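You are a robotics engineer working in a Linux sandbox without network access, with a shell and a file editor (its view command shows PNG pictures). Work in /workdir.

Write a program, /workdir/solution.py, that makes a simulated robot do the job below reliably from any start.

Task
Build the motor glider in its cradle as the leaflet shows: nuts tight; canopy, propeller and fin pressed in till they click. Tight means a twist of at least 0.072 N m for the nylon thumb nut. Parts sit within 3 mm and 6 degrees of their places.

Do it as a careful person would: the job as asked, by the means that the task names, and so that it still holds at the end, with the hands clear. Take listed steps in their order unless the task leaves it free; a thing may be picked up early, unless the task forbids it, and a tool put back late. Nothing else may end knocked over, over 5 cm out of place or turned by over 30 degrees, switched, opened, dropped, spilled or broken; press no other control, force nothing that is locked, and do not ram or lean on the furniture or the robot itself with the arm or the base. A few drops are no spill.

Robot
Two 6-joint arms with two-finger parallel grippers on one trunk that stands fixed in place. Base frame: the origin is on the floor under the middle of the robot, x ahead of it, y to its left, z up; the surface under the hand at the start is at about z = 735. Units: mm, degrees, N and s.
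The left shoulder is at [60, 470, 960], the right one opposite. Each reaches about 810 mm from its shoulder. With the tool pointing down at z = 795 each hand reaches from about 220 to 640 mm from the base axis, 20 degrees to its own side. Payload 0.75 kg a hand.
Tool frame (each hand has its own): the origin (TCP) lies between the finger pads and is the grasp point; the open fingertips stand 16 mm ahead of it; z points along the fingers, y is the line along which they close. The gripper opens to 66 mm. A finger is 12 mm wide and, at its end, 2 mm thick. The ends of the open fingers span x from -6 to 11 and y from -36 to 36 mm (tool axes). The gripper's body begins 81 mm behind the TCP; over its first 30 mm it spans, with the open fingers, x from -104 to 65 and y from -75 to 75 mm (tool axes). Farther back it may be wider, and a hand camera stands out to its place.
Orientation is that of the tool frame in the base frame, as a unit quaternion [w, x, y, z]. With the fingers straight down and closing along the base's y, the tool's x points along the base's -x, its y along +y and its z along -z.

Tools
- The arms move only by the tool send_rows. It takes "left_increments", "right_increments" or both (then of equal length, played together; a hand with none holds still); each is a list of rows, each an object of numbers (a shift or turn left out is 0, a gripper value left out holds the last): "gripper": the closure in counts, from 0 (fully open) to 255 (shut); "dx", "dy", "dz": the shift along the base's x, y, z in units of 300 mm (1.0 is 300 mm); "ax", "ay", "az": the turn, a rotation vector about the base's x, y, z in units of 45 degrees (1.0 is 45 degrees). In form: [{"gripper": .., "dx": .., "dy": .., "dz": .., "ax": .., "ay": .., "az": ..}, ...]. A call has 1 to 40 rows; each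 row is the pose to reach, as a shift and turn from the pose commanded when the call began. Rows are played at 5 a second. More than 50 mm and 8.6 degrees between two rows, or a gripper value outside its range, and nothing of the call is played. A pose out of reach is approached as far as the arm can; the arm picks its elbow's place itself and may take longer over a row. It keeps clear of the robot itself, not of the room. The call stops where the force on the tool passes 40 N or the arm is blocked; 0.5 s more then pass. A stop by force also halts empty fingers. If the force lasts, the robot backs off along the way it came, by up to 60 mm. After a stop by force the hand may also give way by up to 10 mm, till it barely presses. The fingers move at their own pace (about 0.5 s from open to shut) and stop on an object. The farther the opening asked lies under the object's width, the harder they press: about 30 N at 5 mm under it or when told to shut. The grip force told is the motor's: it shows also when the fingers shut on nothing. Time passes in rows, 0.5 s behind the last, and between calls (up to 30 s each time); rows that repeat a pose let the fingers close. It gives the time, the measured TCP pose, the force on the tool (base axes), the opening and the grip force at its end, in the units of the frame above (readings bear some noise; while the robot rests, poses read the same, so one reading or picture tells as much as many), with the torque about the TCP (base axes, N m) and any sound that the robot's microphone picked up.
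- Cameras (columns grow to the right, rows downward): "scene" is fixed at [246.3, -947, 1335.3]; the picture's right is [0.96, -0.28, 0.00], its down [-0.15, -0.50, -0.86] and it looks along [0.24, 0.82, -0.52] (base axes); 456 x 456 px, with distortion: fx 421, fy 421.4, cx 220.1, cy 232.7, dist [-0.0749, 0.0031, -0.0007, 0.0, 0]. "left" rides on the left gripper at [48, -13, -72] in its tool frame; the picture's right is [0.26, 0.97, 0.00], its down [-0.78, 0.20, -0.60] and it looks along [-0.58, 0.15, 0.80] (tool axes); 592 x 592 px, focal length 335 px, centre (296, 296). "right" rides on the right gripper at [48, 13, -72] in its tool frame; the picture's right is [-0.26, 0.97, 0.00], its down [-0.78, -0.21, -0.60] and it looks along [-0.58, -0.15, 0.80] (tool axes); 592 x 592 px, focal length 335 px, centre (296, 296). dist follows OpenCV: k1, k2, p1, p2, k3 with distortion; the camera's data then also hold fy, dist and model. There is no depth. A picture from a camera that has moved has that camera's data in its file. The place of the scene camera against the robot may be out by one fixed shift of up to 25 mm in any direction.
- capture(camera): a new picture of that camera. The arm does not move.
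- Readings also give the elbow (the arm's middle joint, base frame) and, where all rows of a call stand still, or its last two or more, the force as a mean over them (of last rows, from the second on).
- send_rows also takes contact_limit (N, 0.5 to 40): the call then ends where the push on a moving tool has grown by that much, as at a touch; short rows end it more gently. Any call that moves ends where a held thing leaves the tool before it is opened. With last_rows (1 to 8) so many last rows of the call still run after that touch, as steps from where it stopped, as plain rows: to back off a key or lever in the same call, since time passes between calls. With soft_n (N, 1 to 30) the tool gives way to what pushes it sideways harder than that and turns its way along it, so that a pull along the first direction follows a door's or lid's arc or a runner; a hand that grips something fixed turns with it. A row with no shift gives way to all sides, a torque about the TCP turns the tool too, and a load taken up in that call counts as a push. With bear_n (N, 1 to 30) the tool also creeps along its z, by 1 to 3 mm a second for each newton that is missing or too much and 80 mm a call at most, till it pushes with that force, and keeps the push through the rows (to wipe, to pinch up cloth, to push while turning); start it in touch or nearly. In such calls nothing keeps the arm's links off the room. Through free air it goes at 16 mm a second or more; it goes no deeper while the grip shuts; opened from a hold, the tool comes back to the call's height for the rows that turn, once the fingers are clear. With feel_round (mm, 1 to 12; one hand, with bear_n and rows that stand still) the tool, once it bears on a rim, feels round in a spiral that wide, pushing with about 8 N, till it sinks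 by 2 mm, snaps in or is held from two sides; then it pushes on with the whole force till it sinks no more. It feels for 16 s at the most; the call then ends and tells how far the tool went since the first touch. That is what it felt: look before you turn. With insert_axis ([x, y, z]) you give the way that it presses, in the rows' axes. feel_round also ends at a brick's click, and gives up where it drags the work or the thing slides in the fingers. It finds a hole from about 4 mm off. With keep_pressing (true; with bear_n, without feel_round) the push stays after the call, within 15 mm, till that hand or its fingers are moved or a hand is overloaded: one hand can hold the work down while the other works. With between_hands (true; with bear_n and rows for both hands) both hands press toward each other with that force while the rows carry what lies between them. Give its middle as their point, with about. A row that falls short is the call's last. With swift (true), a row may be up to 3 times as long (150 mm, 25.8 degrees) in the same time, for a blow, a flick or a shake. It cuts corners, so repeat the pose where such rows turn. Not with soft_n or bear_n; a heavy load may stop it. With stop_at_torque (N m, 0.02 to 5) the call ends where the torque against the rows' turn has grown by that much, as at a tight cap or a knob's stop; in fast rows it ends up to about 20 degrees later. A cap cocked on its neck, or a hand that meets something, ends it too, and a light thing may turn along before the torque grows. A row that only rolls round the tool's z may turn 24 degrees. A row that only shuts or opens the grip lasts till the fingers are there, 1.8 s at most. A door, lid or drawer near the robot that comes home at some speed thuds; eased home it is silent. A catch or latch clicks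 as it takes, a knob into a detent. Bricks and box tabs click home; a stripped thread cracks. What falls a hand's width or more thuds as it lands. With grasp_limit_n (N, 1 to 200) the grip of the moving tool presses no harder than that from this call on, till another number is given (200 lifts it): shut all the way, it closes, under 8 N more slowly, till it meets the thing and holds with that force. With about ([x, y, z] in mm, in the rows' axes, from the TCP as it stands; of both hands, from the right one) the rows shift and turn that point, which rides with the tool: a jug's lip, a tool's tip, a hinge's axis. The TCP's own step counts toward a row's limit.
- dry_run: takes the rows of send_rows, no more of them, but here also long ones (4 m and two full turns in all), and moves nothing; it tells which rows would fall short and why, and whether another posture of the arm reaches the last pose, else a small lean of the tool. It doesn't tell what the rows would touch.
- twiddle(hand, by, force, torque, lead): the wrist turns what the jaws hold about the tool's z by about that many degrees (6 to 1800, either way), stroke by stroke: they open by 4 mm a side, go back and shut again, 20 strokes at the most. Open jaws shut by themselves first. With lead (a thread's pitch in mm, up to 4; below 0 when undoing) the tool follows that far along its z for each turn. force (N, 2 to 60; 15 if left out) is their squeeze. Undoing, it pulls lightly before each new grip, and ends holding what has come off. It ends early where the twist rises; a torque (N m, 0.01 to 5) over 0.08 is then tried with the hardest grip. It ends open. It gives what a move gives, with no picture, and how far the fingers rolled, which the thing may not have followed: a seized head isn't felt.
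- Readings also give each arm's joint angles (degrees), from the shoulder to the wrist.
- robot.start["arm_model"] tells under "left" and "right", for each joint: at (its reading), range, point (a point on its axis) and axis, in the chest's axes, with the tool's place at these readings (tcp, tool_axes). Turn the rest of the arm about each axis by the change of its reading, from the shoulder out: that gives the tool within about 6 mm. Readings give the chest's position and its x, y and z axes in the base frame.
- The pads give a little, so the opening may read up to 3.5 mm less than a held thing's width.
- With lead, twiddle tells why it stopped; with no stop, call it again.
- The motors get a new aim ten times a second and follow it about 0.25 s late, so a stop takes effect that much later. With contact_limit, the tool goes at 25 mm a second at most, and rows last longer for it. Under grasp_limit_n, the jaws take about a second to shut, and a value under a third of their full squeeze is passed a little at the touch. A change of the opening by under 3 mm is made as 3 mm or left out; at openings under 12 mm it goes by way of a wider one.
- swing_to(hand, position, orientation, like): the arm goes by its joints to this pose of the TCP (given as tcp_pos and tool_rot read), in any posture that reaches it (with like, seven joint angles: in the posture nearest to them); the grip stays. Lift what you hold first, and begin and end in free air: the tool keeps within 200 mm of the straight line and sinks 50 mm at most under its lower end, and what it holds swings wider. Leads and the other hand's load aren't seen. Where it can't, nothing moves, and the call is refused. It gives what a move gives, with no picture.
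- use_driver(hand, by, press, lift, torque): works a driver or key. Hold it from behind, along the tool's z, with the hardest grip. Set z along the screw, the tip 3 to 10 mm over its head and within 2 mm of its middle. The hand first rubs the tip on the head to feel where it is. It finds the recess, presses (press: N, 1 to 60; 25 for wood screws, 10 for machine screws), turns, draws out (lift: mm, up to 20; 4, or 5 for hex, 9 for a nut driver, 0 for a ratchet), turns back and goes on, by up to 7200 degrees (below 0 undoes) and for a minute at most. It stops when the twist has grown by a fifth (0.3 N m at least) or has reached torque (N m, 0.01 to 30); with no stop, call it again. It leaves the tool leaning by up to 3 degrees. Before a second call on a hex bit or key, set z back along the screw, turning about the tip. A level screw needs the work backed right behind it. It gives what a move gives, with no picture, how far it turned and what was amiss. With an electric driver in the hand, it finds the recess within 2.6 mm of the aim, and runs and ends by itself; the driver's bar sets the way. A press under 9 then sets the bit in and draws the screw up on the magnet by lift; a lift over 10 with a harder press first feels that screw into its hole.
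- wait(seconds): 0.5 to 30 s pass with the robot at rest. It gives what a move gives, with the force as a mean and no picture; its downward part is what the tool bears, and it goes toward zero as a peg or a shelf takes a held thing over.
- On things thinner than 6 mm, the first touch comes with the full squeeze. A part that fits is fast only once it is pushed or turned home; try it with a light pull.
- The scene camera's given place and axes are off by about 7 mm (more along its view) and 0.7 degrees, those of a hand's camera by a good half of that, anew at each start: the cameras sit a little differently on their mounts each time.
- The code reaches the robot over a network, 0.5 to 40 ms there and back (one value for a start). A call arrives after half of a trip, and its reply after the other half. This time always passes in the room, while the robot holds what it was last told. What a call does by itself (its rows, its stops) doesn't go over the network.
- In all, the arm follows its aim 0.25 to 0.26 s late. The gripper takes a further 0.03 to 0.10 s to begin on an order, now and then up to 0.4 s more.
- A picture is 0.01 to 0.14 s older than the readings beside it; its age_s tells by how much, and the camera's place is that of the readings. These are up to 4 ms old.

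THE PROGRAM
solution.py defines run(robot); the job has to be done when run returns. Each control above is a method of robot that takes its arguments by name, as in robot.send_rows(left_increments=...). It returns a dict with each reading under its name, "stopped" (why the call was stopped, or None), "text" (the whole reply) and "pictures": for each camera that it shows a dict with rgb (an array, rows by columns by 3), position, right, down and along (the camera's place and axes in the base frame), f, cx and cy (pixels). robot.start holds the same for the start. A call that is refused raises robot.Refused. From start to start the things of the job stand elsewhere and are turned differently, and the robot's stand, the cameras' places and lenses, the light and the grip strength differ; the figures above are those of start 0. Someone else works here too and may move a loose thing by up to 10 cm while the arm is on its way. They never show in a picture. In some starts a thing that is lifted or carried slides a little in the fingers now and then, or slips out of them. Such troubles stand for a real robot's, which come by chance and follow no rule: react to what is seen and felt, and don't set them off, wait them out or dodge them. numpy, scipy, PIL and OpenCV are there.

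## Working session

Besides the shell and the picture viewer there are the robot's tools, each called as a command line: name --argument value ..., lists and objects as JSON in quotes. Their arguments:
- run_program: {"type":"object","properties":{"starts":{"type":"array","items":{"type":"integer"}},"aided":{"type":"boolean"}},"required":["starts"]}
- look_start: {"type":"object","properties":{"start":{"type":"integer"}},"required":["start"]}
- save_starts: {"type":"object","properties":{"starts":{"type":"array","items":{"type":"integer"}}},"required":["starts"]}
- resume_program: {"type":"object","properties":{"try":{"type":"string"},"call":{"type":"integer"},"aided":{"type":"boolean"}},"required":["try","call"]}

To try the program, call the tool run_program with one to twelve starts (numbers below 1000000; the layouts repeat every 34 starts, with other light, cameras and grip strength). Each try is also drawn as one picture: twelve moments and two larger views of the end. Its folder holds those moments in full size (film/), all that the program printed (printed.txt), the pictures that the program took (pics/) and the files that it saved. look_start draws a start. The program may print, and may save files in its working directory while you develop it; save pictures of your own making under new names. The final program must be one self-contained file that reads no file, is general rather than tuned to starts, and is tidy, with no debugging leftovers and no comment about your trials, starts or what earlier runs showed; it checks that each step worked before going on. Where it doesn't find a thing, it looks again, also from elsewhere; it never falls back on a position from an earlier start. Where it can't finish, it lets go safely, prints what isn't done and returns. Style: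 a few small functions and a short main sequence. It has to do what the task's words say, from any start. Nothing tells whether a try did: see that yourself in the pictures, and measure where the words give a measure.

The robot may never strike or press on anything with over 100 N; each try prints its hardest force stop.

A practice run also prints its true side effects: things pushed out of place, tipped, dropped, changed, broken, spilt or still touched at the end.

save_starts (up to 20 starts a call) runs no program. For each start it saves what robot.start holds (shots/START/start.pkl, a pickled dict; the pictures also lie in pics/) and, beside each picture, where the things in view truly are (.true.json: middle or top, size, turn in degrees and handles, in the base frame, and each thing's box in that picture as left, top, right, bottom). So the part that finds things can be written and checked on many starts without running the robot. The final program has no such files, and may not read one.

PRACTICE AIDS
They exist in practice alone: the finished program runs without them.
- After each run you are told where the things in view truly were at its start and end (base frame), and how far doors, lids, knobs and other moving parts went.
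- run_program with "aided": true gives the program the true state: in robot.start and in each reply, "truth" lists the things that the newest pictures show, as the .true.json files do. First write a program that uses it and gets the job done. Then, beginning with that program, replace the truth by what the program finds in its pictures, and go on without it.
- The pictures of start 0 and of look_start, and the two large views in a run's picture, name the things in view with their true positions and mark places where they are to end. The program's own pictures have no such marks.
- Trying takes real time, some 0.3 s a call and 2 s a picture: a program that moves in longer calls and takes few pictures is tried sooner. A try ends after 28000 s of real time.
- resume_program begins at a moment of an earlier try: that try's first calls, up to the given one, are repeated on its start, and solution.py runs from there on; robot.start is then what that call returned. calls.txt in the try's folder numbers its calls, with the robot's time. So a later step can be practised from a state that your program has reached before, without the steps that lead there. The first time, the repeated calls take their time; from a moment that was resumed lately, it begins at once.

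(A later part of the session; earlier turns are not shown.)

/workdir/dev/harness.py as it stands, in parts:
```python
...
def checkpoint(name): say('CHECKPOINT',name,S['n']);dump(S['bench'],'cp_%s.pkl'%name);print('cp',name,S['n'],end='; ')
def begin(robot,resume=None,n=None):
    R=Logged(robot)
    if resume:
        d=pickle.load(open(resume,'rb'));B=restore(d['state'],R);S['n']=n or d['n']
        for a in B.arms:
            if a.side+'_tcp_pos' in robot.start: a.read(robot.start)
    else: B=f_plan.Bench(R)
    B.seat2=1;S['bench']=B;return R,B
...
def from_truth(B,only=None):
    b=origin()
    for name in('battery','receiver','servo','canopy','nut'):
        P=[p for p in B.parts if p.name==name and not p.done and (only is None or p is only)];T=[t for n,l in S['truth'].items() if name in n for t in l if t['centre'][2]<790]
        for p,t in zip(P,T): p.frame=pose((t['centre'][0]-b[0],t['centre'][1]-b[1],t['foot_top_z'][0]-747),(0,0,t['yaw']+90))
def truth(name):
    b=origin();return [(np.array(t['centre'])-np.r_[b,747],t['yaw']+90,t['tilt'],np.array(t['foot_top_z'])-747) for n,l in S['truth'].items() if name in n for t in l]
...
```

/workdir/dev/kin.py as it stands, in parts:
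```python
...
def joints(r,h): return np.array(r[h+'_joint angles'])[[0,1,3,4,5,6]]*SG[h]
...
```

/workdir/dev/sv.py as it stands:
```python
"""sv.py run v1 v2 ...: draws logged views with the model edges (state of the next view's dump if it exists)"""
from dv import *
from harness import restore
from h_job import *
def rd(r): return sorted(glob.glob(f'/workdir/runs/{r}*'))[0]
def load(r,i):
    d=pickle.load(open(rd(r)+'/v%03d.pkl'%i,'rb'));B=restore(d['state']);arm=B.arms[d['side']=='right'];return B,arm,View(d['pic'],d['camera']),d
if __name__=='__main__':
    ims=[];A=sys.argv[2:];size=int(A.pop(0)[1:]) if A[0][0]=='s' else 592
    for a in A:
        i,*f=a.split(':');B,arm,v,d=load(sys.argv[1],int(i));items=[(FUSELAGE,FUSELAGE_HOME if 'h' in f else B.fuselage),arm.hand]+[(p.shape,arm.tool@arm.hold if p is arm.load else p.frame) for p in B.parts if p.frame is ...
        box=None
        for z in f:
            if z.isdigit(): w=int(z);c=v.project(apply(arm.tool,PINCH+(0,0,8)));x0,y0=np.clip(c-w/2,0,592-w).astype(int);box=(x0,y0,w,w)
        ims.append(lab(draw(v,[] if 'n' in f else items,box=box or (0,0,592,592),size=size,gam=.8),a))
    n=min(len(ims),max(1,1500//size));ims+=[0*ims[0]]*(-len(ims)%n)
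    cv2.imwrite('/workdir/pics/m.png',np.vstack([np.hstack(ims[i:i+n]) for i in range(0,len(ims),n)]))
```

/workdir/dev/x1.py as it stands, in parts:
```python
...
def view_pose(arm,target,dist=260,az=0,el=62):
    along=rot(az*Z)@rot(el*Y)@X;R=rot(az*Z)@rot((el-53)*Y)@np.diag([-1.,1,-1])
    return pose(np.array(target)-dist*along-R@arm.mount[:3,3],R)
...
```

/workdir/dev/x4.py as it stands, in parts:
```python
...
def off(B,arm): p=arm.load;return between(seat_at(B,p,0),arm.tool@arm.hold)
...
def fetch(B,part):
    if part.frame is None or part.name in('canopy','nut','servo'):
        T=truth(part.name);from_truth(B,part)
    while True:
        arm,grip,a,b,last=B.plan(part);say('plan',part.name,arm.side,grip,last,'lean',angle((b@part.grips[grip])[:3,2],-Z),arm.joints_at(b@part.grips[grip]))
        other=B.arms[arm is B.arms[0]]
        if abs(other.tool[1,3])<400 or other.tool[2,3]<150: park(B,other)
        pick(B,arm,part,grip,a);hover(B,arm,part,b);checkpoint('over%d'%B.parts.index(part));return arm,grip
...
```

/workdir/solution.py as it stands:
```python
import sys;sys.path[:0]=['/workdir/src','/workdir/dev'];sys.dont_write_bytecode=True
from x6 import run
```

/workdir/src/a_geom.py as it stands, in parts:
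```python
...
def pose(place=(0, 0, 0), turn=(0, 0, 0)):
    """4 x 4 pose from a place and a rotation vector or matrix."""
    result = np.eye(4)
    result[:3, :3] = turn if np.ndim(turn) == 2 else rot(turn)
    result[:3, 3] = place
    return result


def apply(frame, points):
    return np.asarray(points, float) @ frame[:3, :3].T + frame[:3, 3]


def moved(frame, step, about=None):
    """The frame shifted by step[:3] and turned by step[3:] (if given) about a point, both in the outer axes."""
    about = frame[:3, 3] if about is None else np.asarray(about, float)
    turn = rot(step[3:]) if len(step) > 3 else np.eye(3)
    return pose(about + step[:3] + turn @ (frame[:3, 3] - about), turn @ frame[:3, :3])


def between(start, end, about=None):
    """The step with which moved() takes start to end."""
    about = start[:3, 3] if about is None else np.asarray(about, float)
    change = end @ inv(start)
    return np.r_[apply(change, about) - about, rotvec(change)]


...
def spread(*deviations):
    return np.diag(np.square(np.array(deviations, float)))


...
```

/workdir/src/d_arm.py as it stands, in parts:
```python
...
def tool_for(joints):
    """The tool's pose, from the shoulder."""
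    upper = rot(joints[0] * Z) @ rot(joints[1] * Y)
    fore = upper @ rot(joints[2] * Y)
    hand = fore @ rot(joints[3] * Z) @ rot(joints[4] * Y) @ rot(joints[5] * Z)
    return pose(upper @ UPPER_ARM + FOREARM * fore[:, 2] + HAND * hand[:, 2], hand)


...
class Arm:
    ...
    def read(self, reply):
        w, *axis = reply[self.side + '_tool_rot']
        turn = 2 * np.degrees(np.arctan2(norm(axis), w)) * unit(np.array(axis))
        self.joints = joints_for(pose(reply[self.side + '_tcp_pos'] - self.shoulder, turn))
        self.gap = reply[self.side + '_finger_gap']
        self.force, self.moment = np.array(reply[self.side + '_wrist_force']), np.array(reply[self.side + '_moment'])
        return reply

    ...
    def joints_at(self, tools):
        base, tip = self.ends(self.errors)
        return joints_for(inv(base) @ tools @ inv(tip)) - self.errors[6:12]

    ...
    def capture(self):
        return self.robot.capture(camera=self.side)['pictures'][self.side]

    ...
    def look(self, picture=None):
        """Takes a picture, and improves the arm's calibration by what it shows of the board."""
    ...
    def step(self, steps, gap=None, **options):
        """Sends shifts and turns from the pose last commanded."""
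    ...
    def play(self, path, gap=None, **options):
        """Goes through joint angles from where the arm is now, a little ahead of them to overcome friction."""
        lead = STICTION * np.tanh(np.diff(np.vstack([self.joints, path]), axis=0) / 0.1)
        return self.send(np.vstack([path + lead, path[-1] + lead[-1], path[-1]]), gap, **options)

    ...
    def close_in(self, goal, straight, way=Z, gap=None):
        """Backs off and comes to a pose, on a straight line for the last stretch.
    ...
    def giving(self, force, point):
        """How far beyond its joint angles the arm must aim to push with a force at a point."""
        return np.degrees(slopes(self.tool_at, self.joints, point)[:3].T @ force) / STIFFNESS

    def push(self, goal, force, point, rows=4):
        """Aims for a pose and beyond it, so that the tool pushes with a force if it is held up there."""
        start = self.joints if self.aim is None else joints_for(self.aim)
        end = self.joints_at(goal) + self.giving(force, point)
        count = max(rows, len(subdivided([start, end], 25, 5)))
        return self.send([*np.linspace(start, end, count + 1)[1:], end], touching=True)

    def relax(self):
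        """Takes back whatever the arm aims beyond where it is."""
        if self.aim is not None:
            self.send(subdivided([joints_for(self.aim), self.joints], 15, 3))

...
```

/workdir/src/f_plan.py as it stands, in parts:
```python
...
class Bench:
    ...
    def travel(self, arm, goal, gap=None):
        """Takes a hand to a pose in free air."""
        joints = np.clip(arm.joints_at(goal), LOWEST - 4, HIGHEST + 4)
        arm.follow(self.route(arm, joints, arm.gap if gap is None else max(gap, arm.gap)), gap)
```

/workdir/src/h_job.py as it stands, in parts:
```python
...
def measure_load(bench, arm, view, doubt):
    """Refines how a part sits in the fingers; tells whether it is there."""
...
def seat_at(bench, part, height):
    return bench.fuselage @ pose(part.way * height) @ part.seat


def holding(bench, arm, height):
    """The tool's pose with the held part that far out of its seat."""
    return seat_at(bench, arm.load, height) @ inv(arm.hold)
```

```bash
cd /workdir; cat > dev/x7.py <<'E'
from x6 import *
def nut_truth(B):
    T=truth('nut');return [t for t in T if t[0][2]>30]
def run(robot):
    R,B=begin(robot,'/workdir/runs/028_start12/cp_done8.pkl');arm=B.arms[0];p=B.parts[9]
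    B.travel(arm,view_pose(arm,(130,400,0),260,0,65),66);arm.look();from_truth(B,p);say(truth('nut'))
    arm,grip=fetch(B,p)
    D=p.depth;m=np.zeros(3);W=Z
    for k in range(3):
        arm.close_in(pose(m)@holding(B,arm,D-7),12-m@W,W);o=off(B,arm);block=o[:3]@W-D+7;say('peck',o[:3]-D*W,o[3:],arm.force)
        m=.4*(o[:3]-o[:3]@W*W)+block*W
        v=arm.look();measure_load(B,arm,v,spread(.5,.3,.5,.3,2,.3));say('now',off(B,arm),nut_truth(B));checkpoint('peck%d'%k)
        if block<1.5: break
E
sed -i 's/from x[0-9]* import/from x7 import/' solution.py; cat solution.py
```

```text
import sys;sys.path[:0]=['/workdir/src','/workdir/dev'];sys.dont_write_bytecode=True
from x7 import run
```

resume_program --try "028_start12" --call 39 --aided true

```text
start 12: the program ran to its end; ended at 106 s after 21 calls; force stops 0; side effects: gl nut0 is still touched; picture: runs/029_start12/film.png
truly, at the start (base frame, mm): slim battery middle [570.0, 227.0, 757.0], turned 99.0 degrees; glider receiver middle [644.0, 411.0, 757.0], turned -14.0 degrees; tail servo middle [519.0, -136.0, 760.0], turned -105.0 degrees; tail servo middle [473.0, -438.0, 760.0], turned -106.0 degrees; glider wing middle [440.0, -20.0, 769.0], turned 0.0 degrees; glider tailplane middle [575.0, -304.0, 759.0], turned -90.0 degrees; glider canopy middle [651.0, 158.0, 759.0], turned 92.0 degrees; nylon thumb nut middle [703.0, 398.0, 753.0], turned 34.0 degrees; glider fin middle [655.0, -408.0, 789.0], turned -90.0 degrees; glider propeller middle [557.0, 361.0, 768.0], turned -180.0 degrees; glider fuselage middle [570.0, -24.0, 815.0], turned -90.0 degrees; blue project board middle [555.0, -20.0, 771.0], turned -90.0 degrees
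truly, at the end (base frame, mm): slim battery middle [570.0, 227.0, 757.0], turned 99.0 degrees; glider receiver middle [644.0, 411.0, 757.0], turned -14.0 degrees; tail servo middle [519.0, -136.0, 760.0], turned -105.0 degrees; tail servo middle [473.0, -438.0, 760.0], turned -106.0 degrees; glider wing middle [570.0, 11.0, 837.0], turned -90.0 degrees; glider tailplane middle [575.0, -305.0, 759.0], turned -90.0 degrees; glider canopy middle [651.0, 158.0, 759.0], turned 92.0 degrees; nylon thumb nut middle [570.0, 32.0, 846.0], turned -2.0 degrees; glider fin middle [655.0, -408.0, 789.0], turned -90.0 degrees; glider propeller middle [557.0, 361.0, 768.0], turned -180.0 degrees; glider fuselage middle [569.0, -22.0, 815.0], turned -90.0 degrees; blue project board middle [555.0, -20.0, 771.0], turned -90.0 degrees; glider leaflet middle [1000.0, 0.0, 868.0], turned -89.0 degrees
cp over9 58; cp peck0 60;
```

```bash
cd /workdir; dev/lg 029; cd dev; python sv.py 029 s480 3 4 5:260 2>&1 | tail -3
```

```text
41 v0 [(([148., 418., 6.]), 124.0, 0, ([ 0., 12.]))]
41 v0 plan nut left 67 True lean 30.03 [-38.33 55.36 43.73 -6.06 53.54 10.41]
44 v1 measure nut 44 46 [-0.05 0.03 0.02 -0. -0. 0.13]
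45 v1 rehearsed [ 0.6 -0.2 10.6 -0.08 -0.78 -0.21]
46 v1 rehearsed [ 0.38 -0.27 0.26 0.04 -0.1 0.03]
47 v2 measure nut 60 61 [-0.16 -0.04 0.08 -0. -0.02 0.84]
48 v2 at grip [ 0.84 -0.49 1.64 -0.16 -0.27 -0.35] [-1.4 0.5 0.5]
49 v2 at grip [-1.04 -0.09 -0.24 0.04 -0.09 0.14] [-1.7 -0.2 1.6]
51 v2 gripped 14.70 15.50 [-0.54 -0.53 -0.64 -0.21 -0.17 0.2 ] [-1.1 -0.1 0.7]
52 v3 load nut 39 44 [-0.5 -0.55 -0.22 -0.07 -0.13 0.03]
53 v3 sight (0, 70, 25) [3, 5, 6, 7]
55 v4 load nut 44 44 [-0.27 -0. 0.32 0. -0.02 -0. ]
55 v4 fuselage 198 216 [-0.4 2.02 0.1 0.02 0.06 -0.13]
56 v4 rehearsed [ 8.33 1.15 20.62 -1.06 -1.97 0.08]
57 v4 rehearsed [-0.74 0.62 -2.01 -0.01 0.26 0.17]
58 v5 load nut 44 44 [ 0.13 -0.03 -0.06 0.01 -0.1 -0. ]
58 v5 fuselage 140 171 [-0.5 1.83 0.04 -0. 0.19 -0.18]
58 v5 CHECKPOINT over9 58
59 v5 peck [ 0.25 0.38 -6.79] [ 0.02 -0.12 -0.13] [ 0.3 -0.2 1.5]
60 v6 load nut 43 44 [-0.01 0.01 -0.04 -0. -0.42 -0. ]
60 v6 now [ 0.04 0.22 4.09 -0.41 -0.42 -0.13] [(([15., 52., 99.]), 88.0, 0, ([ 93., 105.]))]
60 v6 CHECKPOINT peck0 60
```

View /workdir/pics/m.png

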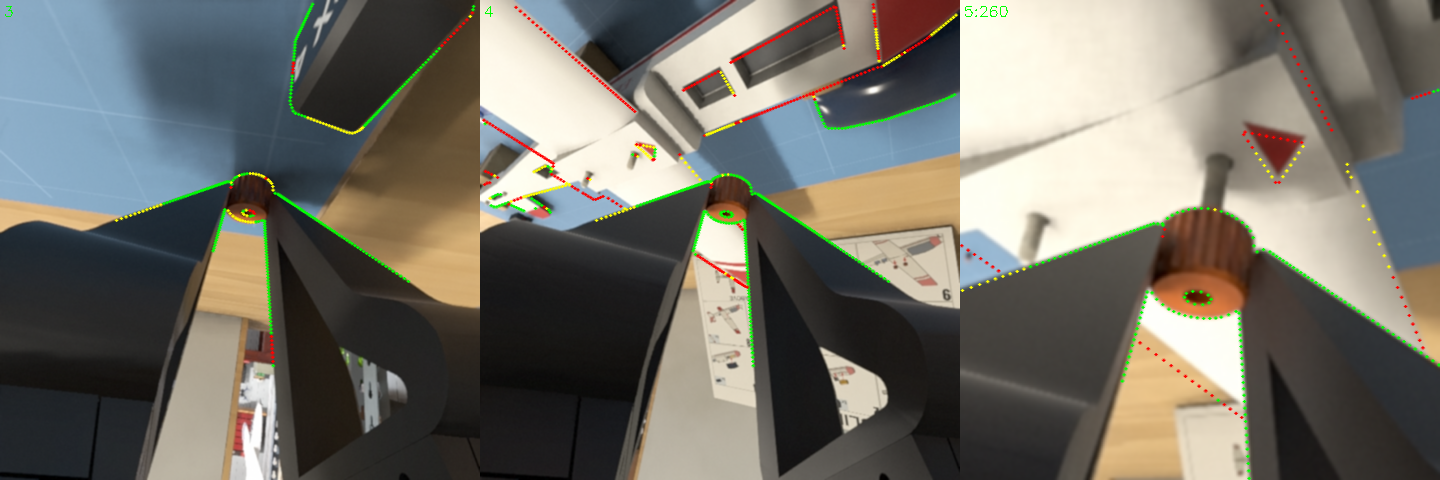

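```bash
cd /workdir; cat > dev/x7.py <<'E'
from x6 import *
def nut_truth(B):
    T=truth('nut');return [t for t in T if t[0][2]>30]
def run(robot):
    R,B=begin(robot,'/workdir/runs/029_start12/cp_peck0.pkl');arm=B.arms[0];p=B.parts[9]
    axis=seat_at(B,p,0)[:3,3]
    def see(tag):
        v=arm.look();say(tag,nut_truth(B),arm.gap,arm.force,arm.moment)
    for F in (1,3):
        arm.push(holding(B,arm,0),-F*Z,axis);say('push',F,off(B,arm),arm.force)
    arm.relax();see('pushed');checkpoint('pushed')
    T=arm.tool
    def swing(a,b,gap=None,F=0):
        tools=np.array([moved(T,np.r_[0,0,0,0,0,t],axis) for t in np.linspace(a,b,int(abs(a-b)/7)+2)[1:]])
        path=arm.joints_at(tools)+arm.giving(-F*Z,axis);r=arm.play(path,gap)
        say('swing',b,between(tools[-1],arm.tool,axis),arm.force,arm.moment,arm.gap,arm.joints)
    swing(0,-35,F=1);see('turned')
    for k in range(3):
        arm.grip(28);swing(-35,35);see('back');arm.grip(0);swing(35,-35,F=1);see('turned')
    checkpoint('turned')
E
```

```text
(no output)
```

resume_program --try "029_start12" --call 60 --aided true

```text
start 12: the program ran to its end; ended at 136 s after 24 calls; force stops 0; side effects: none; picture: runs/030_start12/film.png
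truly, at the start (base frame, mm): slim battery middle [570.0, 227.0, 757.0], turned 99.0 degrees; glider receiver middle [644.0, 411.0, 757.0], turned -14.0 degrees; tail servo middle [519.0, -136.0, 760.0], turned -105.0 degrees; tail servo middle [473.0, -438.0, 760.0], turned -106.0 degrees; glider wing middle [440.0, -20.0, 769.0], turned 0.0 degrees; glider tailplane middle [575.0, -304.0, 759.0], turned -90.0 degrees; glider canopy middle [651.0, 158.0, 759.0], turned 92.0 degrees; nylon thumb nut middle [703.0, 398.0, 753.0], turned 34.0 degrees; glider fin middle [655.0, -408.0, 789.0], turned -90.0 degrees; glider propeller middle [557.0, 361.0, 768.0], turned -180.0 degrees; glider fuselage middle [570.0, -24.0, 815.0], turned -90.0 degrees; blue project board middle [555.0, -20.0, 771.0], turned -90.0 degrees
truly, at the end (base frame, mm): slim battery middle [570.0, 227.0, 757.0], turned 99.0 degrees; glider receiver middle [644.0, 411.0, 757.0], turned -14.0 degrees; tail servo middle [519.0, -136.0, 760.0], turned -105.0 degrees; tail servo middle [473.0, -438.0, 760.0], turned -106.0 degrees; glider wing middle [569.0, 8.0, 838.0], turned -91.0 degrees; glider tailplane middle [575.0, -305.0, 759.0], turned -90.0 degrees; glider canopy middle [651.0, 158.0, 759.0], turned 92.0 degrees; nylon thumb nut middle [569.0, 29.0, 846.0], turned -127.0 degrees; glider fin middle [655.0, -408.0, 789.0], turned -90.0 degrees; glider propeller middle [557.0, 360.0, 768.0], turned -180.0 degrees; glider fuselage middle [570.0, -24.0, 815.0], turned -90.0 degrees; blue project board middle [555.0, -20.0, 771.0], turned -90.0 degrees; glider leaflet middle [1000.0, 0.0, 868.0], turned -89.0 degrees
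cp pushed 64; cp turned 84;
```

```bash
cd /workdir; W=200 dev/lg 030
```

```text
61 v-1 push 1 [ 0.64 -0.58 3.89 -0.43 -0.39 0.02] [-3.3 3.5 5. ]
62 v-1 push 3 [ 0.6 -0.49 3.84 -0.24 -0.23 0.04] [-1.6 2.7 7.3]
64 v0 pushed [(([15., 51., 99.]), 88.0, 0, ([ 93., 105.]))] 14.70 [-1.6 2.1 3.1] [ 0. 0.01 -0.03]
64 v0 CHECKPOINT pushed 64
65 v0 swing -35 [-4.68 0.77 -0.82 -0.75 0.4 -0.22] [0.9 1.1 2.7] [-0.1 -0.14 -0.03] 14.70 [-32.94 70.48 13.54 -24.48 78.02 50.48]
66 v1 turned [(([16., 49., 99.]), 54.0, 2, ([ 93., 106.]))] 14.70 [0.9 1.1 2.7] [-0.1 -0.14 -0.03]
68 v1 swing 35 [-0.75 -2.38 9.99 2.54 -0.74 -0.3 ] [-2.1 2. 0.7] [-0.03 0.04 -0.03] 27.80 [-45.67 62.39 27.89 18.4 69. -37.33]
69 v2 back [(([15., 49., 99.]), 53.0, 0, ([ 93., 105.]))] 27.80 [-2.1 2. 0.7] [-0.03 0.04 -0.03]
71 v2 swing -35 [-2.01 1.11 -6.82 -0.22 2.6 3.5 ] [ 0.4 -0.6 0.2] [ 0.04 -0.01 0.01] 0.00 [-32.82 70.42 14.79 -24.45 76.98 46.28]
72 v3 turned [(([28., 51., 99.]), 55.0, 17, ([ 90., 108.]))] 0.00 [ 0.4 -0.6 0.2] [ 0.04 -0.01 0.01]
74 v3 swing 35 [ 4.26 10.23 0.06 2.16 0.7 0.18] [-3.7 1.8 2.7] [-0.01 0. -0.03] 28.00 [-43.94 61.22 33.22 15.7 65.83 -37.8 ]
75 v4 back [(([16., 64., 98.]), 34.0, 0, ([ 92., 104.]))] 28.00 [-3.7 1.8 2.7] [-0.01 0. -0.03]
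77 v4 swing -35 [ -7.22 4.03 -16.97 0.38 2.22 0.82] [ 0.4 -1.8 -1.7] [0.03 0.02 0.03] 14.70 [-32.13 71.31 14.72 -25.09 79.48 49.28]
78 v4 look l no grid
78 v5 turned [(([ 19., 54., 114.]), -38.0, 4, ([107., 120.]))] 14.70 [ 0.4 -1.8 -1.7] [0.03 0.02 0.03]
80 v5 swing 35 [-1.73 3.77 -5.59 1.38 0.5 -0.1 ] [-2.8 1.9 1.7] [-0.01 0.06 -0.03] 27.80 [-44.55 59.45 36.47 16.99 63.55 -38.68]
81 v6 back [(([16., 49., 99.]), -35.0, 0, ([ 93., 105.]))] 27.80 [-2.8 1.9 1.7] [-0.01 0.06 -0.03]
83 v6 swing -35 [ 1.59 3.85 -2.01 -0.69 1.84 4.22] [0.1 0.9 0.9] [-0.01 0.02 -0.03] 0.00 [-31.93 69.96 14.93 -24.74 78.12 46.37]
84 v7 turned [(([14., 49., 99.]), -37.0, 1, ([ 93., 105.]))] 0.00 [0.1 0.9 0.9] [-0.01 0.02 -0.03]
84 v7 CHECKPOINT turned 84
```

```bash
cd /workdir; cat > dev/x7.py <<'E'
from x6 import *
def nut_truth(B):
    T=truth('nut');return [t for t in T if t[0][2]>30]
def run(robot):
    R,B=begin(robot,'/workdir/runs/030_start12/cp_pushed.pkl');arm=B.arms[0];p=B.parts[9]
    axis=seat_at(B,p,0)[:3,3];T=arm.tool
    def see(tag):
        v=arm.look();say(tag,nut_truth(B),arm.gap,arm.force,arm.moment,between(T,arm.tool),arm.joints)
    for by in (90,270,720):
        r=arm.read(R.twiddle(hand='left',by=by,force=8,lead=0.7));say(r['text'][:600].replace('\n',' | '));see('tw')
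    checkpoint('turned')
E
```

```text
(no output)
```

resume_program --try "030_start12" --call 64 --aided true

```text
start 12: the program ran to its end; ended at 149 s after 6 calls; force stops 0; side effects: gl wing is still touched; gl nut0 is still touched; picture: runs/031_start12/film.png
truly, at the start (base frame, mm): slim battery middle [570.0, 227.0, 757.0], turned 99.0 degrees; glider receiver middle [644.0, 411.0, 757.0], turned -14.0 degrees; tail servo middle [519.0, -136.0, 760.0], turned -105.0 degrees; tail servo middle [473.0, -438.0, 760.0], turned -106.0 degrees; glider wing middle [440.0, -20.0, 769.0], turned 0.0 degrees; glider tailplane middle [575.0, -304.0, 759.0], turned -90.0 degrees; glider canopy middle [651.0, 158.0, 759.0], turned 92.0 degrees; nylon thumb nut middle [703.0, 398.0, 753.0], turned 34.0 degrees; glider fin middle [655.0, -408.0, 789.0], turned -90.0 degrees; glider propeller middle [557.0, 361.0, 768.0], turned -180.0 degrees; glider fuselage middle [570.0, -24.0, 815.0], turned -90.0 degrees; blue project board middle [555.0, -20.0, 771.0], turned -90.0 degrees
truly, at the end (base frame, mm): slim battery middle [570.0, 227.0, 757.0], turned 99.0 degrees; glider receiver middle [644.0, 411.0, 757.0], turned -14.0 degrees; tail servo middle [519.0, -136.0, 760.0], turned -105.0 degrees; tail servo middle [473.0, -438.0, 760.0], turned -106.0 degrees; glider wing middle [560.0, 10.0, 840.0], turned -90.0 degrees; glider tailplane middle [575.0, -305.0, 759.0], turned -90.0 degrees; glider canopy middle [651.0, 158.0, 759.0], turned 92.0 degrees; nylon thumb nut middle [559.0, 32.0, 848.0], turned -142.0 degrees; glider fin middle [655.0, -408.0, 789.0], turned -90.0 degrees; glider propeller middle [557.0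, 360.0, 768.0], turned -180.0 degrees; glider fuselage middle [566.0, -22.0, 819.0], turned -90.0 degrees; blue project board middle [555.0, -20.0, 771.0], turned -90.0 degrees; glider leaflet middle [1000.0, 0.0, 868.0], turned -89.0 degrees
cp turned 70;
```

```bash
cd /workdir; W=500 dev/lg 031
```

```text
65 v-1 !!  {'fingers rolled': 90.0, 'strokes': 2}
65 v-1 time: 117.6 | left_tcp_pos: [569.5, 41.6, 855.7] | left_tool_rot: [0.224, 0.901, 0.363, 0.077] | left_wrist_force: [1.7, -0.7, 0.2] | left_mean force: [1.05, -1.1, 1.09] | left_moment: [0.0, 0.0, -0.02] | left_finger_gap: 25.4 | left_grip_force: 0.1 | left_joint angles: [38.6, 54.8, 0.0, 45.0, 6.0, 53.3, -100.0] | left_elbow: [277.8, 295.8, 1083.8] | right_tcp_pos: [396.1, -399.1, 1082.1] | right_tool_rot: [0.069, -0.108, 0.992, 0.005] | right_wrist_force: [0.1, 0.0, 0.6] | right_mean for
66 v0 tw [(([16., 50., 99.]), 2.0, 0, ([ 93., 105.]))] 25.40 [ 1.7 -0.7 0.2] [ 0. 0. -0.02] [ -3.65 -1.29 -4.67 31.58 -31.69 -78.52] [-38.62 54.73 45.14 -5.99 53.26 99.93]
67 v0 !! the grip shut on nothing {'fingers rolled': 50.0, 'strokes': 1}
67 v0 time: 146.5 | left_tcp_pos: [566.5, 45.3, 852.3] | left_tool_rot: [0.157, 0.052, 0.973, -0.159] | left_wrist_force: [1.2, -1.5, -0.5] | left_mean force: [1.06, -1.04, -0.24] | left_moment: [0.09, -0.03, 0.1] | left_finger_gap: 28.5 | left_grip_force: 7.4 | left_joint angles: [38.7, 54.8, 0.0, 45.2, 5.3, 54.6, 30.5] | left_elbow: [277.9, 295.2, 1084.0] | right_tcp_pos: [396.0, -399.0, 1082.5] | right_tool_rot: [0.07, -0.108, 0.992, 0.005] | right_wrist_force: [0.4, 0.0, 0.6] | right_mean fo
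68 v1 tw [(([ 4., 50., 100.]), -51.0, 13, ([ 92., 109.]))] 28.50 [ 1.2 -1.5 -0.5] [ 0.09 -0.03 0.1 ] [ -5.87 2.41 -7.74 -11.83 14.91 34.69] [-38.7 54.79 45.22 -5.18 54.6 -30.54]
69 v1 !! the jaws are shut, and hold nothing {'fingers rolled': 0.0, 'strokes': 0}
69 v1 time: 148.6 | left_tcp_pos: [566.4, 46.8, 853.0] | left_tool_rot: [0.156, 0.051, 0.974, -0.154] | left_wrist_force: [-0.8, 1.5, 0.1] | left_mean force: [0.15, -0.29, 0.15] | left_moment: [0.14, -0.04, 0.01] | left_finger_gap: 28.0 | left_grip_force: 8.5 | left_joint angles: [38.7, 54.9, 0.0, 44.8, 4.6, 55.4, 30.9] | left_elbow: [277.9, 295.2, 1084.0] | right_tcp_pos: [396.0, -399.0, 1082.5] | right_tool_rot: [0.07, -0.108, 0.992, 0.005] | right_wrist_force: [0.1, 0.8, 0.8] | right_mean for
70 v2 tw [(([ 4., 52., 101.]), -52.0, 13, ([ 92., 109.]))] 28.00 [-0.8 1.5 0.1] [ 0.14 -0.04 0.01] [ -5.92 4.02 -6.94 -11.2 14.82 34.93] [-38.74 54.81 44.88 -4.61 55.33 -30.96]
70 v2 CHECKPOINT turned 70
```

```bash
cd /workdir; cat > dev/x7.py <<'E'
from x6 import *
def nut_truth(B):
    T=truth('nut');return [t for t in T if t[0][2]>30]
def roll(arm,rows,**k):
    z=tool_for(arm.joints)[:3,2]
    return arm.step([np.r_[0,0,0,a*z] for a,_ in rows],[g for _,g in rows],**k)
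def run(robot):
    R,B=begin(robot,'/workdir/runs/030_start12/cp_pushed.pkl');arm=B.arms[0];p=B.parts[9]
    axis=seat_at(B,p,0)[:3,3];T=arm.tool
    def see(tag):
        v=arm.look();say(tag,nut_truth(B),arm.gap,arm.force,arm.moment,between(T,arm.tool),arm.joints)
    roll(arm,[(15,0),(30,0),(30,0)],grasp_limit_n=8);see('first')
    for k in range(5):
        cyc=[(0,25),(-20,25),(-40,25),(-60,25),(-60,25),(-60,0),(-40,0),(-20,0),(0,0),(0,0)]
        roll(arm,cyc*4,grasp_limit_n=8);see('strokes')
    checkpoint('turned')
E
```

```text
(no output)
```

resume_program --try "030_start12" --call 64 --aided true

```text
start 12: the program ran to its end; ended at 183 s after 12 calls; force stops 0; side effects: gl wing is still touched; gl nut0 is still touched; picture: runs/032_start12/film.png
truly, at the start (base frame, mm): slim battery middle [570.0, 227.0, 757.0], turned 99.0 degrees; glider receiver middle [644.0, 411.0, 757.0], turned -14.0 degrees; tail servo middle [519.0, -136.0, 760.0], turned -105.0 degrees; tail servo middle [473.0, -438.0, 760.0], turned -106.0 degrees; glider wing middle [440.0, -20.0, 769.0], turned 0.0 degrees; glider tailplane middle [575.0, -304.0, 759.0], turned -90.0 degrees; glider canopy middle [651.0, 158.0, 759.0], turned 92.0 degrees; nylon thumb nut middle [703.0, 398.0, 753.0], turned 34.0 degrees; glider fin middle [655.0, -408.0, 789.0], turned -90.0 degrees; glider propeller middle [557.0, 361.0, 768.0], turned -180.0 degrees; glider fuselage middle [570.0, -24.0, 815.0], turned -90.0 degrees; blue project board middle [555.0, -20.0, 771.0], turned -90.0 degrees
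truly, at the end (base frame, mm): slim battery middle [570.0, 227.0, 757.0], turned 99.0 degrees; glider receiver middle [644.0, 411.0, 757.0], turned -14.0 degrees; tail servo middle [519.0, -136.0, 760.0], turned -105.0 degrees; tail servo middle [473.0, -438.0, 760.0], turned -106.0 degrees; glider wing middle [568.0, 8.0, 837.0], turned -89.0 degrees; glider tailplane middle [575.0, -305.0, 759.0], turned -90.0 degrees; glider canopy middle [651.0, 158.0, 759.0], turned 92.0 degrees; nylon thumb nut middle [568.0, 29.0, 844.0], turned 133.0 degrees; glider fin middle [655.0, -408.0, 789.0], turned -90.0 degrees; glider propeller middle [557.0, 360.0, 768.0], turned -180.0 degrees; glider fuselage middle [569.0, -24.0, 815.0], turned -90.0 degrees; blue project board middle [555.0, -20.0, 771.0], turned -90.0 degrees; glider leaflet middle [1000.0, 0.0, 868.0], turned -89.0 degrees
cp turned 76;
```

```bash
cd /workdir; W=500 dev/lg 032
```

```text
66 v0 first [(([13., 50., 99.]), 61.0, 3, ([ 93., 106.]))] 16.20 [-0.8 1.1 2.6] [-0.04 0.15 0.03] [ -2.84 -2.25 -0.66 10.24 -9.81 -26.62] [-38.43 55.01 43.82 -6.92 54.52 40.38]
68 v1 strokes [(([14., 49., 99.]), 222.0, 2, ([ 93., 105.]))] 16.20 [1.2 0.2 4.3] [-0.01 0.13 0.02] [ -1.58 -1.01 -6.67 10.45 -9.38 -26.51] [-38.28 55.76 43.44 -6.95 54.52 40.32]
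70 v2 strokes [(([13., 49., 98.]), 44.0, 2, ([ 92., 105.]))] 16.20 [ 0.8 -0.3 5.2] [0.02 0.14 0.01] [ -2.16 -1.35 -7.4 10.53 -9.39 -26.42] [-38.37 55.66 43.8 -6.74 54.24 40.01]
72 v3 strokes [(([14., 49., 98.]), 222.0, 1, ([ 92., 104.]))] 16.20 [0.9 0.5 4.4] [-0.01 0.19 0.01] [ -1.58 -1.56 -6.81 10.67 -9.27 -26.39] [-38.39 55.95 43.05 -6.54 54.8 39.85]
74 v4 strokes [(([14., 49., 98.]), 44.0, 2, ([ 91., 104.]))] 16.00 [-1.2 1.2 4. ] [-0.05 0.04 0.02] [ -1.96 -1.03 -7.12 10.64 -9.26 -26.48] [-38.35 55.78 43.45 -6.72 54.58 39.99]
76 v5 strokes [(([13., 49., 97.]), 223.0, 2, ([ 91., 104.]))] 16.00 [-0.7 0.2 3.3] [-0.01 0.14 0.03] [ -2.38 -1.51 -7.38 10.67 -9.12 -26.32] [-38.43 55.89 43.23 -6.62 54.78 39.7 ]
76 v5 CHECKPOINT turned 76
```

```bash
cd /workdir; python - <<'E'
s=open('dev/x7.py').read()
s=s[:s.index("def run")]+'''def run(robot):
    R,B=begin(robot,'/workdir/runs/032_start12/cp_turned.pkl');arm=B.arms[0];p=B.parts[9]
    axis=seat_at(B,p,0)[:3,3];T=arm.tool;z=tool_for(arm.joints)[:3,2]
    def see(tag):
        v=arm.look();say(tag,nut_truth(B),arm.gap,arm.force,'tq %.3f'%(arm.moment@z),between(T,arm.tool)[:3],arm.joints[5]);return nut_truth(B)[0][1]
    arm.step([np.r_[0,0,7,0,0,0]]*2,25);last=see('up')
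    for k in range(8):
        cyc=[(0,25),(-23,25),(-46,25),(-68,25),(-68,25),(-68,0),(-46,0),(-23,0),(0,0),(0,0)]
        roll(arm,cyc*4,grasp_limit_n=6);y=see('strokes');checkpoint('t%d'%k)
        if (last-y)%360<120: break
        last=y
'''
open('dev/x7.py','w').write(s)
E
```

```text
(no output)
```

resume_program --try "032_start12" --call 76 --aided true

```text
start 12: the program ran to its end; ended at 307 s after 18 calls; force stops 0; side effects: gl nut0 is still touched; picture: runs/033_start12/film.png
truly, at the start (base frame, mm): slim battery middle [570.0, 227.0, 757.0], turned 99.0 degrees; glider receiver middle [644.0, 411.0, 757.0], turned -14.0 degrees; tail servo middle [519.0, -136.0, 760.0], turned -105.0 degrees; tail servo middle [473.0, -438.0, 760.0], turned -106.0 degrees; glider wing middle [440.0, -20.0, 769.0], turned 0.0 degrees; glider tailplane middle [575.0, -304.0, 759.0], turned -90.0 degrees; glider canopy middle [651.0, 158.0, 759.0], turned 92.0 degrees; nylon thumb nut middle [703.0, 398.0, 753.0], turned 34.0 degrees; glider fin middle [655.0, -408.0, 789.0], turned -90.0 degrees; glider propeller middle [557.0, 361.0, 768.0], turned -180.0 degrees; glider fuselage middle [570.0, -24.0, 815.0], turned -90.0 degrees; blue project board middle [555.0, -20.0, 771.0], turned -90.0 degrees
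truly, at the end (base frame, mm): slim battery middle [570.0, 227.0, 757.0], turned 99.0 degrees; glider receiver middle [644.0, 411.0, 757.0], turned -14.0 degrees; tail servo middle [519.0, -136.0, 760.0], turned -105.0 degrees; tail servo middle [473.0, -438.0, 760.0], turned -106.0 degrees; glider wing middle [571.0, 7.0, 837.0], turned -90.0 degrees; glider tailplane middle [575.0, -305.0, 759.0], turned -90.0 degrees; glider canopy middle [651.0, 158.0, 759.0], turned 92.0 degrees; nylon thumb nut middle [571.0, 29.0, 844.0], turned 126.0 degrees; glider fin middle [655.0, -408.0, 789.0], turned -90.0 degrees; glider propeller middle [557.0, 360.0, 768.0], turned -180.0 degrees; glider fuselage middle [571.0, -24.0, 815.0], turned -90.0 degrees; blue project board middle [555.0, -20.0, 771.0], turned -90.0 degrees; glider leaflet middle [1000.0, 0.0, 868.0], turned -89.0 degrees
cp t0 80; cp t1 82; cp t2 84; cp t3 86; cp t4 88; cp t5 90; cp t6 92; cp t7 94;
```

```bash
cd /workdir; W=500 dev/lg 033
```

```text
78 v0 up [(([ 9., 49., 98.]), 224.0, 7, ([ 91., 105.]))] 25.90 [-1.4 1.5 -0.5] tq -0.036 [-0.72 1.52 1.53] 40.10
79 v0 !! stopped in row 29 (left hand): the held thing left the tool; the commanded pose is now the measured one {}
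80 v1 strokes [(([17., 49., 97.]), 49.0, 2, ([ 91., 104.]))] 0.00 [-1.6 0.4 3.1] tq 0.034 [ 4.16 1.41 13.52] 20.61
80 v1 CHECKPOINT t0 80
82 v2 strokes [(([16., 49., 97.]), 82.0, 1, ([ 91., 103.]))] 0.00 [ 1.6 -1.1 3.3] tq -0.052 [ 2.9 -3.28 14.04] 19.88
82 v2 CHECKPOINT t1 82
84 v3 strokes [(([16., 49., 97.]), 109.0, 0, ([ 91., 103.]))] 0.00 [ 3. -2.5 3.6] tq 0.002 [ 1.89 -3.36 14.07] 19.96
84 v3 CHECKPOINT t2 84
86 v4 strokes [(([16., 49., 97.]), 129.0, 0, ([ 91., 103.]))] 0.00 [ 3.1 -2.7 2.6] tq -0.034 [ 2.29 -3.97 14.05] 19.92
86 v4 CHECKPOINT t3 86
88 v5 strokes [(([16., 49., 97.]), 141.0, 0, ([ 91., 103.]))] 0.00 [ 3.2 -2.5 3.3] tq -0.000 [ 2.17 -3.36 13.99] 20.08
88 v5 CHECKPOINT t4 88
90 v6 strokes [(([16., 49., 97.]), 163.0, 1, ([ 91., 103.]))] 0.00 [ 2.9 -2.6 3.3] tq -0.063 [ 2.08 -3.39 13.96] 19.68
90 v6 CHECKPOINT t5 90
92 v7 strokes [(([16., 49., 97.]), 198.0, 0, ([ 91., 103.]))] 0.00 [ 1.4 -2.3 1.3] tq -0.009 [ 1.8 -3.56 14.16] 19.75
92 v7 CHECKPOINT t6 92
94 v8 strokes [(([16., 49., 97.]), 216.0, 1, ([ 91., 103.]))] 0.00 [ 3.7 -2.8 3.5] tq -0.032 [ 3.41 -2.46 14.08] 19.78
94 v8 CHECKPOINT t7 94
```

```bash
cd /workdir; python - <<'E'
s=open('dev/x7.py').read()
s=s[:s.index("def run")]+'''def run(robot):
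    R,B=begin(robot,'/workdir/runs/032_start12/cp_turned.pkl');arm=B.arms[0];p=B.parts[9]
    axis=seat_at(B,p,0)[:3,3];T=arm.tool;z=tool_for(arm.joints)[:3,2]
    def see(tag,r):
        v=arm.look();say(tag,nut_truth(B),arm.gap,r['left_grip_force'],arm.force,'tq %.3f'%(arm.moment@z),apply(arm.tool,PINCH),arm.joints[5],S['t']);return nut_truth(B)[0][1]
    last=223;G=13.6
    for k in range(7):
        cyc=[(0,22),(-23,22),(-46,22),(-68,22),(-68,G),(-46,G),(-23,G),(0,G)]
        r=roll(arm,cyc*5,grasp_limit_n=200);y=see('strokes',r);checkpoint('t%d'%k)
        if (last-y)%360<120: break
        last=y
'''
open('dev/x7.py','w').write(s)
E
```

```text
(no output)
```

resume_program --try "032_start12" --call 76 --aided true

```text
start 12: the program ran to its end; ended at 274 s after 14 calls; force stops 0; side effects: gl wing is still touched; gl nut0 is still touched; picture: runs/034_start12/film.png
truly, at the start (base frame, mm): slim battery middle [570.0, 227.0, 757.0], turned 99.0 degrees; glider receiver middle [644.0, 411.0, 757.0], turned -14.0 degrees; tail servo middle [519.0, -136.0, 760.0], turned -105.0 degrees; tail servo middle [473.0, -438.0, 760.0], turned -106.0 degrees; glider wing middle [440.0, -20.0, 769.0], turned 0.0 degrees; glider tailplane middle [575.0, -304.0, 759.0], turned -90.0 degrees; glider canopy middle [651.0, 158.0, 759.0], turned 92.0 degrees; nylon thumb nut middle [703.0, 398.0, 753.0], turned 34.0 degrees; glider fin middle [655.0, -408.0, 789.0], turned -90.0 degrees; glider propeller middle [557.0, 361.0, 768.0], turned -180.0 degrees; glider fuselage middle [570.0, -24.0, 815.0], turned -90.0 degrees; blue project board middle [555.0, -20.0, 771.0], turned -90.0 degrees
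truly, at the end (base frame, mm): slim battery middle [570.0, 227.0, 757.0], turned 99.0 degrees; glider receiver middle [644.0, 411.0, 757.0], turned -14.0 degrees; tail servo middle [519.0, -136.0, 760.0], turned -105.0 degrees; tail servo middle [473.0, -438.0, 760.0], turned -106.0 degrees; glider wing middle [570.0, 8.0, 835.0], turned -89.0 degrees; glider tailplane middle [575.0, -305.0, 759.0], turned -90.0 degrees; glider canopy middle [651.0, 158.0, 759.0], turned 92.0 degrees; nylon thumb nut middle [570.0, 29.0, 841.0], turned 97.0 degrees; glider fin middle [655.0, -408.0, 789.0], turned -90.0 degrees; glider propeller middle [557.0, 360.0, 768.0], turned -180.0 degrees; glider fuselage middle [570.0, -24.0, 814.0], turned -90.0 degrees; blue project board middle [555.0, -20.0, 771.0], turned -90.0 degrees; glider leaflet middle [1000.0, 0.0, 868.0], turned -89.0 degrees
cp t0 78; cp t1 80; cp t2 82; cp t3 84; cp t4 86; cp t5 88; cp t6 90;
```

```bash
cd /workdir; W=500 dev/lg 034
```

```text
78 v0 strokes [(([14., 49., 97.]), 39.0, 1, ([ 91., 103.]))] 16.20 9.30 [-0.1 0.6 4.5] tq -0.090 [14.39 52.69 92.89] 40.41 195.80
78 v0 CHECKPOINT t0 78
80 v1 strokes [(([15., 49., 96.]), 176.0, 1, ([ 90., 103.]))] 16.20 9.40 [ 2.3 -0.1 5. ] tq -0.073 [14.81 52.16 92.92] 39.96 208.40
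80 v1 CHECKPOINT t1 80
82 v2 strokes [(([14., 49., 96.]), -48.0, 2, ([ 90., 103.]))] 16.00 8.80 [ 3. -0.9 4.7] tq -0.064 [14.22 51.3 92.23] 40.58 220.90
82 v2 CHECKPOINT t2 82
84 v3 strokes [(([14., 49., 96.]), 86.0, 2, ([ 90., 102.]))] 15.80 9.40 [0. 1.1 3.5] tq -0.066 [14.02 51.64 92.63] 40.40 234.90
84 v3 CHECKPOINT t3 84
86 v4 strokes [(([14., 49., 95.]), 222.0, 2, ([ 89., 102.]))] 15.80 8.60 [-0.7 0.6 3.9] tq -0.006 [14.17 51.68 92.93] 40.21 248.10
86 v4 CHECKPOINT t4 86
88 v5 strokes [(([13., 49., 95.]), -4.0, 3, ([ 88., 101.]))] 15.80 9.10 [ 1.9 -0.7 3. ] tq -0.024 [13.88 50.51 91.85] 40.19 261.00
88 v5 CHECKPOINT t5 88
90 v6 strokes [(([15., 49., 94.]), 187.0, 0, ([ 88., 100.]))] 15.80 9.90 [1. 0.7 5.3] tq -0.090 [14.07 53.66 91.75] 39.85 274.20
90 v6 CHECKPOINT t6 90
```

```bash
cd /workdir; python - <<'E'
s=open('dev/x7.py').read()
s=s[:s.index("def run")]+'''def run(robot):
    R,B=begin(robot,'/workdir/runs/034_start12/cp_t6.pkl');arm=B.arms[0];p=B.parts[9]
    z=tool_for(arm.joints)[:3,2]
    def see(tag,r):
        arm.capture();t=nut_truth(B)[0];say(tag,t[1],t[2],t[3],arm.gap,r['left_grip_force'],arm.force,arm.moment,'tq %.3f'%(arm.moment@z),'%.2f'%arm.joints[5])
    roll(arm,[(0,22),(-15,22),(-15,22)])
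    for G in (13.6,13.6,12.5,12.5,11,0):
        r=roll(arm,[(0,22),(-15,22),(-30,22),(-36,22),(-30,22),(-30,22)]);r=roll(arm,[(0,G),(0,G),(0,G)]);see('shut %s'%G,r)
        for k in range(3):
            r=roll(arm,[(5,G),(10,G)]);see(' +10',r)
        if r.get('heard'): break
'''
open('dev/x7.py','w').write(s)
E
```

```text
(no output)
```

resume_program --try "034_start12" --call 90 --aided true

```text
start 12: the program ran to its end; ended at 314 s after 55 calls; force stops 0; side effects: gl wing is still touched; gl nut0 is still touched; picture: runs/035_start12/film.png
truly, at the start (base frame, mm): slim battery middle [570.0, 227.0, 757.0], turned 99.0 degrees; glider receiver middle [644.0, 411.0, 757.0], turned -14.0 degrees; tail servo middle [519.0, -136.0, 760.0], turned -105.0 degrees; tail servo middle [473.0, -438.0, 760.0], turned -106.0 degrees; glider wing middle [440.0, -20.0, 769.0], turned 0.0 degrees; glider tailplane middle [575.0, -304.0, 759.0], turned -90.0 degrees; glider canopy middle [651.0, 158.0, 759.0], turned 92.0 degrees; nylon thumb nut middle [703.0, 398.0, 753.0], turned 34.0 degrees; glider fin middle [655.0, -408.0, 789.0], turned -90.0 degrees; glider propeller middle [557.0, 361.0, 768.0], turned -180.0 degrees; glider fuselage middle [570.0, -24.0, 815.0], turned -90.0 degrees; blue project board middle [555.0, -20.0, 771.0], turned -90.0 degrees
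truly, at the end (base frame, mm): slim battery middle [570.0, 227.0, 757.0], turned 99.0 degrees; glider receiver middle [644.0, 411.0, 757.0], turned -14.0 degrees; tail servo middle [519.0, -136.0, 760.0], turned -105.0 degrees; tail servo middle [473.0, -438.0, 760.0], turned -106.0 degrees; glider wing middle [570.0, 8.0, 837.0], turned -89.0 degrees; glider tailplane middle [575.0, -305.0, 759.0], turned -90.0 degrees; glider canopy middle [651.0, 158.0, 759.0], turned 92.0 degrees; nylon thumb nut middle [570.0, 29.0, 842.0], turned 78.0 degrees; glider fin middle [655.0, -408.0, 789.0], turned -90.0 degrees; glider propeller middle [557.0, 360.0, 768.0], turned -180.0 degrees; glider fuselage middle [570.0, -24.0, 815.0], turned -91.0 degrees; blue project board middle [555.0, -20.0, 771.0], turned -90.0 degrees; glider leaflet middle [1000.0, 0.0, 868.0], turned -89.0 degrees
```

```bash
cd /workdir; W=500 dev/lg 035
```

```text
94 v-1 shut 13.6 187.00 1 [ 88. 101.] 15.80 6.60 [ 2.2 -2. 2.6] [0.06 0. 0.04] tq -0.019 -6.25
96 v-1  +10 179.00 0 [ 88. 100.] 15.50 5.40 [0.5 0.8 3.4] [ 0.01 -0.06 0.03] tq -0.003 3.88
98 v-1  +10 171.00 2 [ 88. 101.] 15.70 5.70 [0.3 0.2 0.3] [-0.03 0.06 0.1 ] tq -0.119 13.83
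100 v-1  +10 171.00 4 [ 89. 102.] 15.70 6.30 [-4.3 4.3 -0.3] [-0.01 0. 0.05] tq -0.047 24.14
103 v-1 shut 13.6 171.00 2 [ 89. 101.] 15.00 4.70 [ 1.4 -1. 1.6] [0.04 0.03 0.03] tq -0.026 -6.95
105 v-1  +10 171.00 0 [ 89. 101.] 14.90 4.60 [-3. 2.7 -0.1] [ 0.01 -0.09 0.1 ] tq -0.055 3.36
107 v-1  +10 171.00 1 [ 89. 101.] 15.00 5.00 [-0.3 1.6 0.9] [0.03 0.12 0.04] tq -0.069 13.67
109 v-1  +10 171.00 2 [ 89. 101.] 14.70 3.90 [ 0.2 2.4 -0.1] [0.02 0. 0.04] tq -0.030 23.89
112 v-1 shut 12.5 172.00 0 [ 89. 101.] 14.70 6.20 [-3.3 3.7 0.5] [-0.03 0.01 0.03] tq -0.039 -6.85
114 v-1  +10 171.00 0 [ 89. 101.] 14.70 6.10 [-4.7 4.4 -0.3] [-0.04 -0.04 0.09] tq -0.078 3.04
116 v-1  +10 171.00 1 [ 89. 101.] 14.70 8.70 [-3.3 2. 1.4] [-0.03 0.1 0.03] tq -0.070 13.62
118 v-1  +10 170.00 2 [ 88. 101.] 14.40 7.60 [-3. 3.9 1.9] [-0.04 0.06 0.06] tq -0.086 23.71
121 v-1 shut 12.5 170.00 1 [ 89. 101.] 14.70 8.50 [-3.7 3.7 0. ] [-0.02 -0.03 0.04] tq -0.031 -6.87
123 v-1  +10 170.00 0 [ 89. 101.] 14.60 8.10 [-4. 2.2 0.5] [0. 0.05 0.07] tq -0.080 3.04
125 v-1  +10 170.00 0 [ 89. 101.] 14.70 8.60 [-1.7 3.3 -0.5] [0.02 0.08 0.12] tq -0.129 13.29
127 v-1  +10 170.00 1 [ 89. 101.] 14.40 7.60 [-4.7 2.8 0.9] [0.03 0.05 0.03] tq -0.036 24.06
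130 v-1 shut 11 170.00 2 [ 89. 101.] 14.40 12.80 [ 1.3 -1.6 0.9] [0.11 0.06 0.02] tq -0.007 -6.91
132 v-1  +10 170.00 0 [ 89. 101.] 14.40 13.60 [-3.3 3.6 -0.1] [ 0.02 -0.05 0.17] tq -0.128 2.81
134 v-1  +10 170.00 1 [ 89. 101.] 14.60 12.60 [-2.2 1.4 1.3] [0.06 0.06 0.17] tq -0.156 13.09
136 v-1  +10 170.00 2 [ 89. 101.] 14.10 12.00 [-3.7 3.1 0.1] [-0.06 -0.03 0.03] tq -0.033 23.67
139 v-1 shut 0 170.00 1 [ 89. 101.] 14.10 32.60 [-4.1 2.4 -0.2] [ 0.02 -0.05 0.04] tq -0.012 -7.10
141 v-1  +10 170.00 0 [ 89. 101.] 13.80 33.30 [-2.8 2.1 -0.2] [0.08 0.08 0.24] tq -0.219 2.53
143 v-1  +10 170.00 1 [ 89. 101.] 13.60 33.30 [-5.2 5.3 0.8] [-0.06 0.13 0.16] tq -0.205 12.92
145 v-1  +10 168.00 0 [ 89. 101.] 13.00 33.40 [-3.1 4.4 1.1] [-0.05 0.22 0.05] tq -0.136 23.50
```

```bash
cd /workdir
dev/lg 028_start11 | tail -22; cd dev; python sv.py 028_start11 s490 10:n 11 12 13 14:n 15:n
```

```text
20 v9 at grip [-0.05 0.01 1.3 0.25 -0.11 -0.05] [-3. -0.9 0.3]
22 v9 gripped 45.10 51.00 [ 1.71 -0.11 0.7 0.24 -0.34 0.18] [-0.5 0.2 1.2]
23 v10 load tailplane 255 318 [-1.84 -0.81 0.89 -2.21 -0.3 -0.57]
24 v10 sight (30, 0, 25) [-2, -3, 0, -4, -4, -5]
26 v11 load tailplane 167 317 [ 0.08 0.11 -0.22 -0.11 -0.6 0.12]
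26 v11 fuselage 44 48 [-0.02 0.2 -0.02 0. 0.06 -0.08]
27 v11 rehearsed [-1.18 2.64 4.64 0.04 -0.43 -0.04]
28 v11 rehearsed [ 0.68 0.36 1.73 0.27 -0.21 -0.04]
29 v12 load tailplane 193 318 [-0.07 -0.16 0.05 -0.14 0.07 0.1 ]
29 v12 fuselage 0 0 [0. 0.2 0. 0. 0. 0. ]
29 v12 CHECKPOINT over6 29
30 v12 peck [-1. 0.03 -7.31] [-0.05 -0.02 -0.14] [0.3 0.6 1.5]
31 v13 load tailplane 87 330 [-0.07 0.05 -0.14 -0.08 -5.82 0.41]
31 v13 fuselage 0 4 [0. 0.2 0. 0. 0. 0. ]
31 v13 now [-0.88 -0.03 -3.49 -0.05 -0.03 -0.1 ]
32 v13 push 1 [-2.72 -0.84 -5.05 -0.37 0.57 -0.15] [-1.6 -1.4 0. ]
34 v14 load tailplane 44 317 [-0.36 0.26 0.34 -0.03 -4.48 -0.06]
34 v14 fuselage 0 73 [0. 0.2 0. 0. 0. 0. ]
34 v14 seated [-2.62 -1.14 -6.17 -0.39 0.53 -0.08]
37 v15 measure tailplane 29 267 [-2.93 0.23 -0.01 0.04 0.02 -2.95]
37 v15 ended [-2.62 -1.14 -6.17 -0.39 0.53 -0.08] truth [(([ -16., -177., 52.]), -1.0, 35, ([ 0., 105.]))]
37 v15 CHECKPOINT done6 37
```

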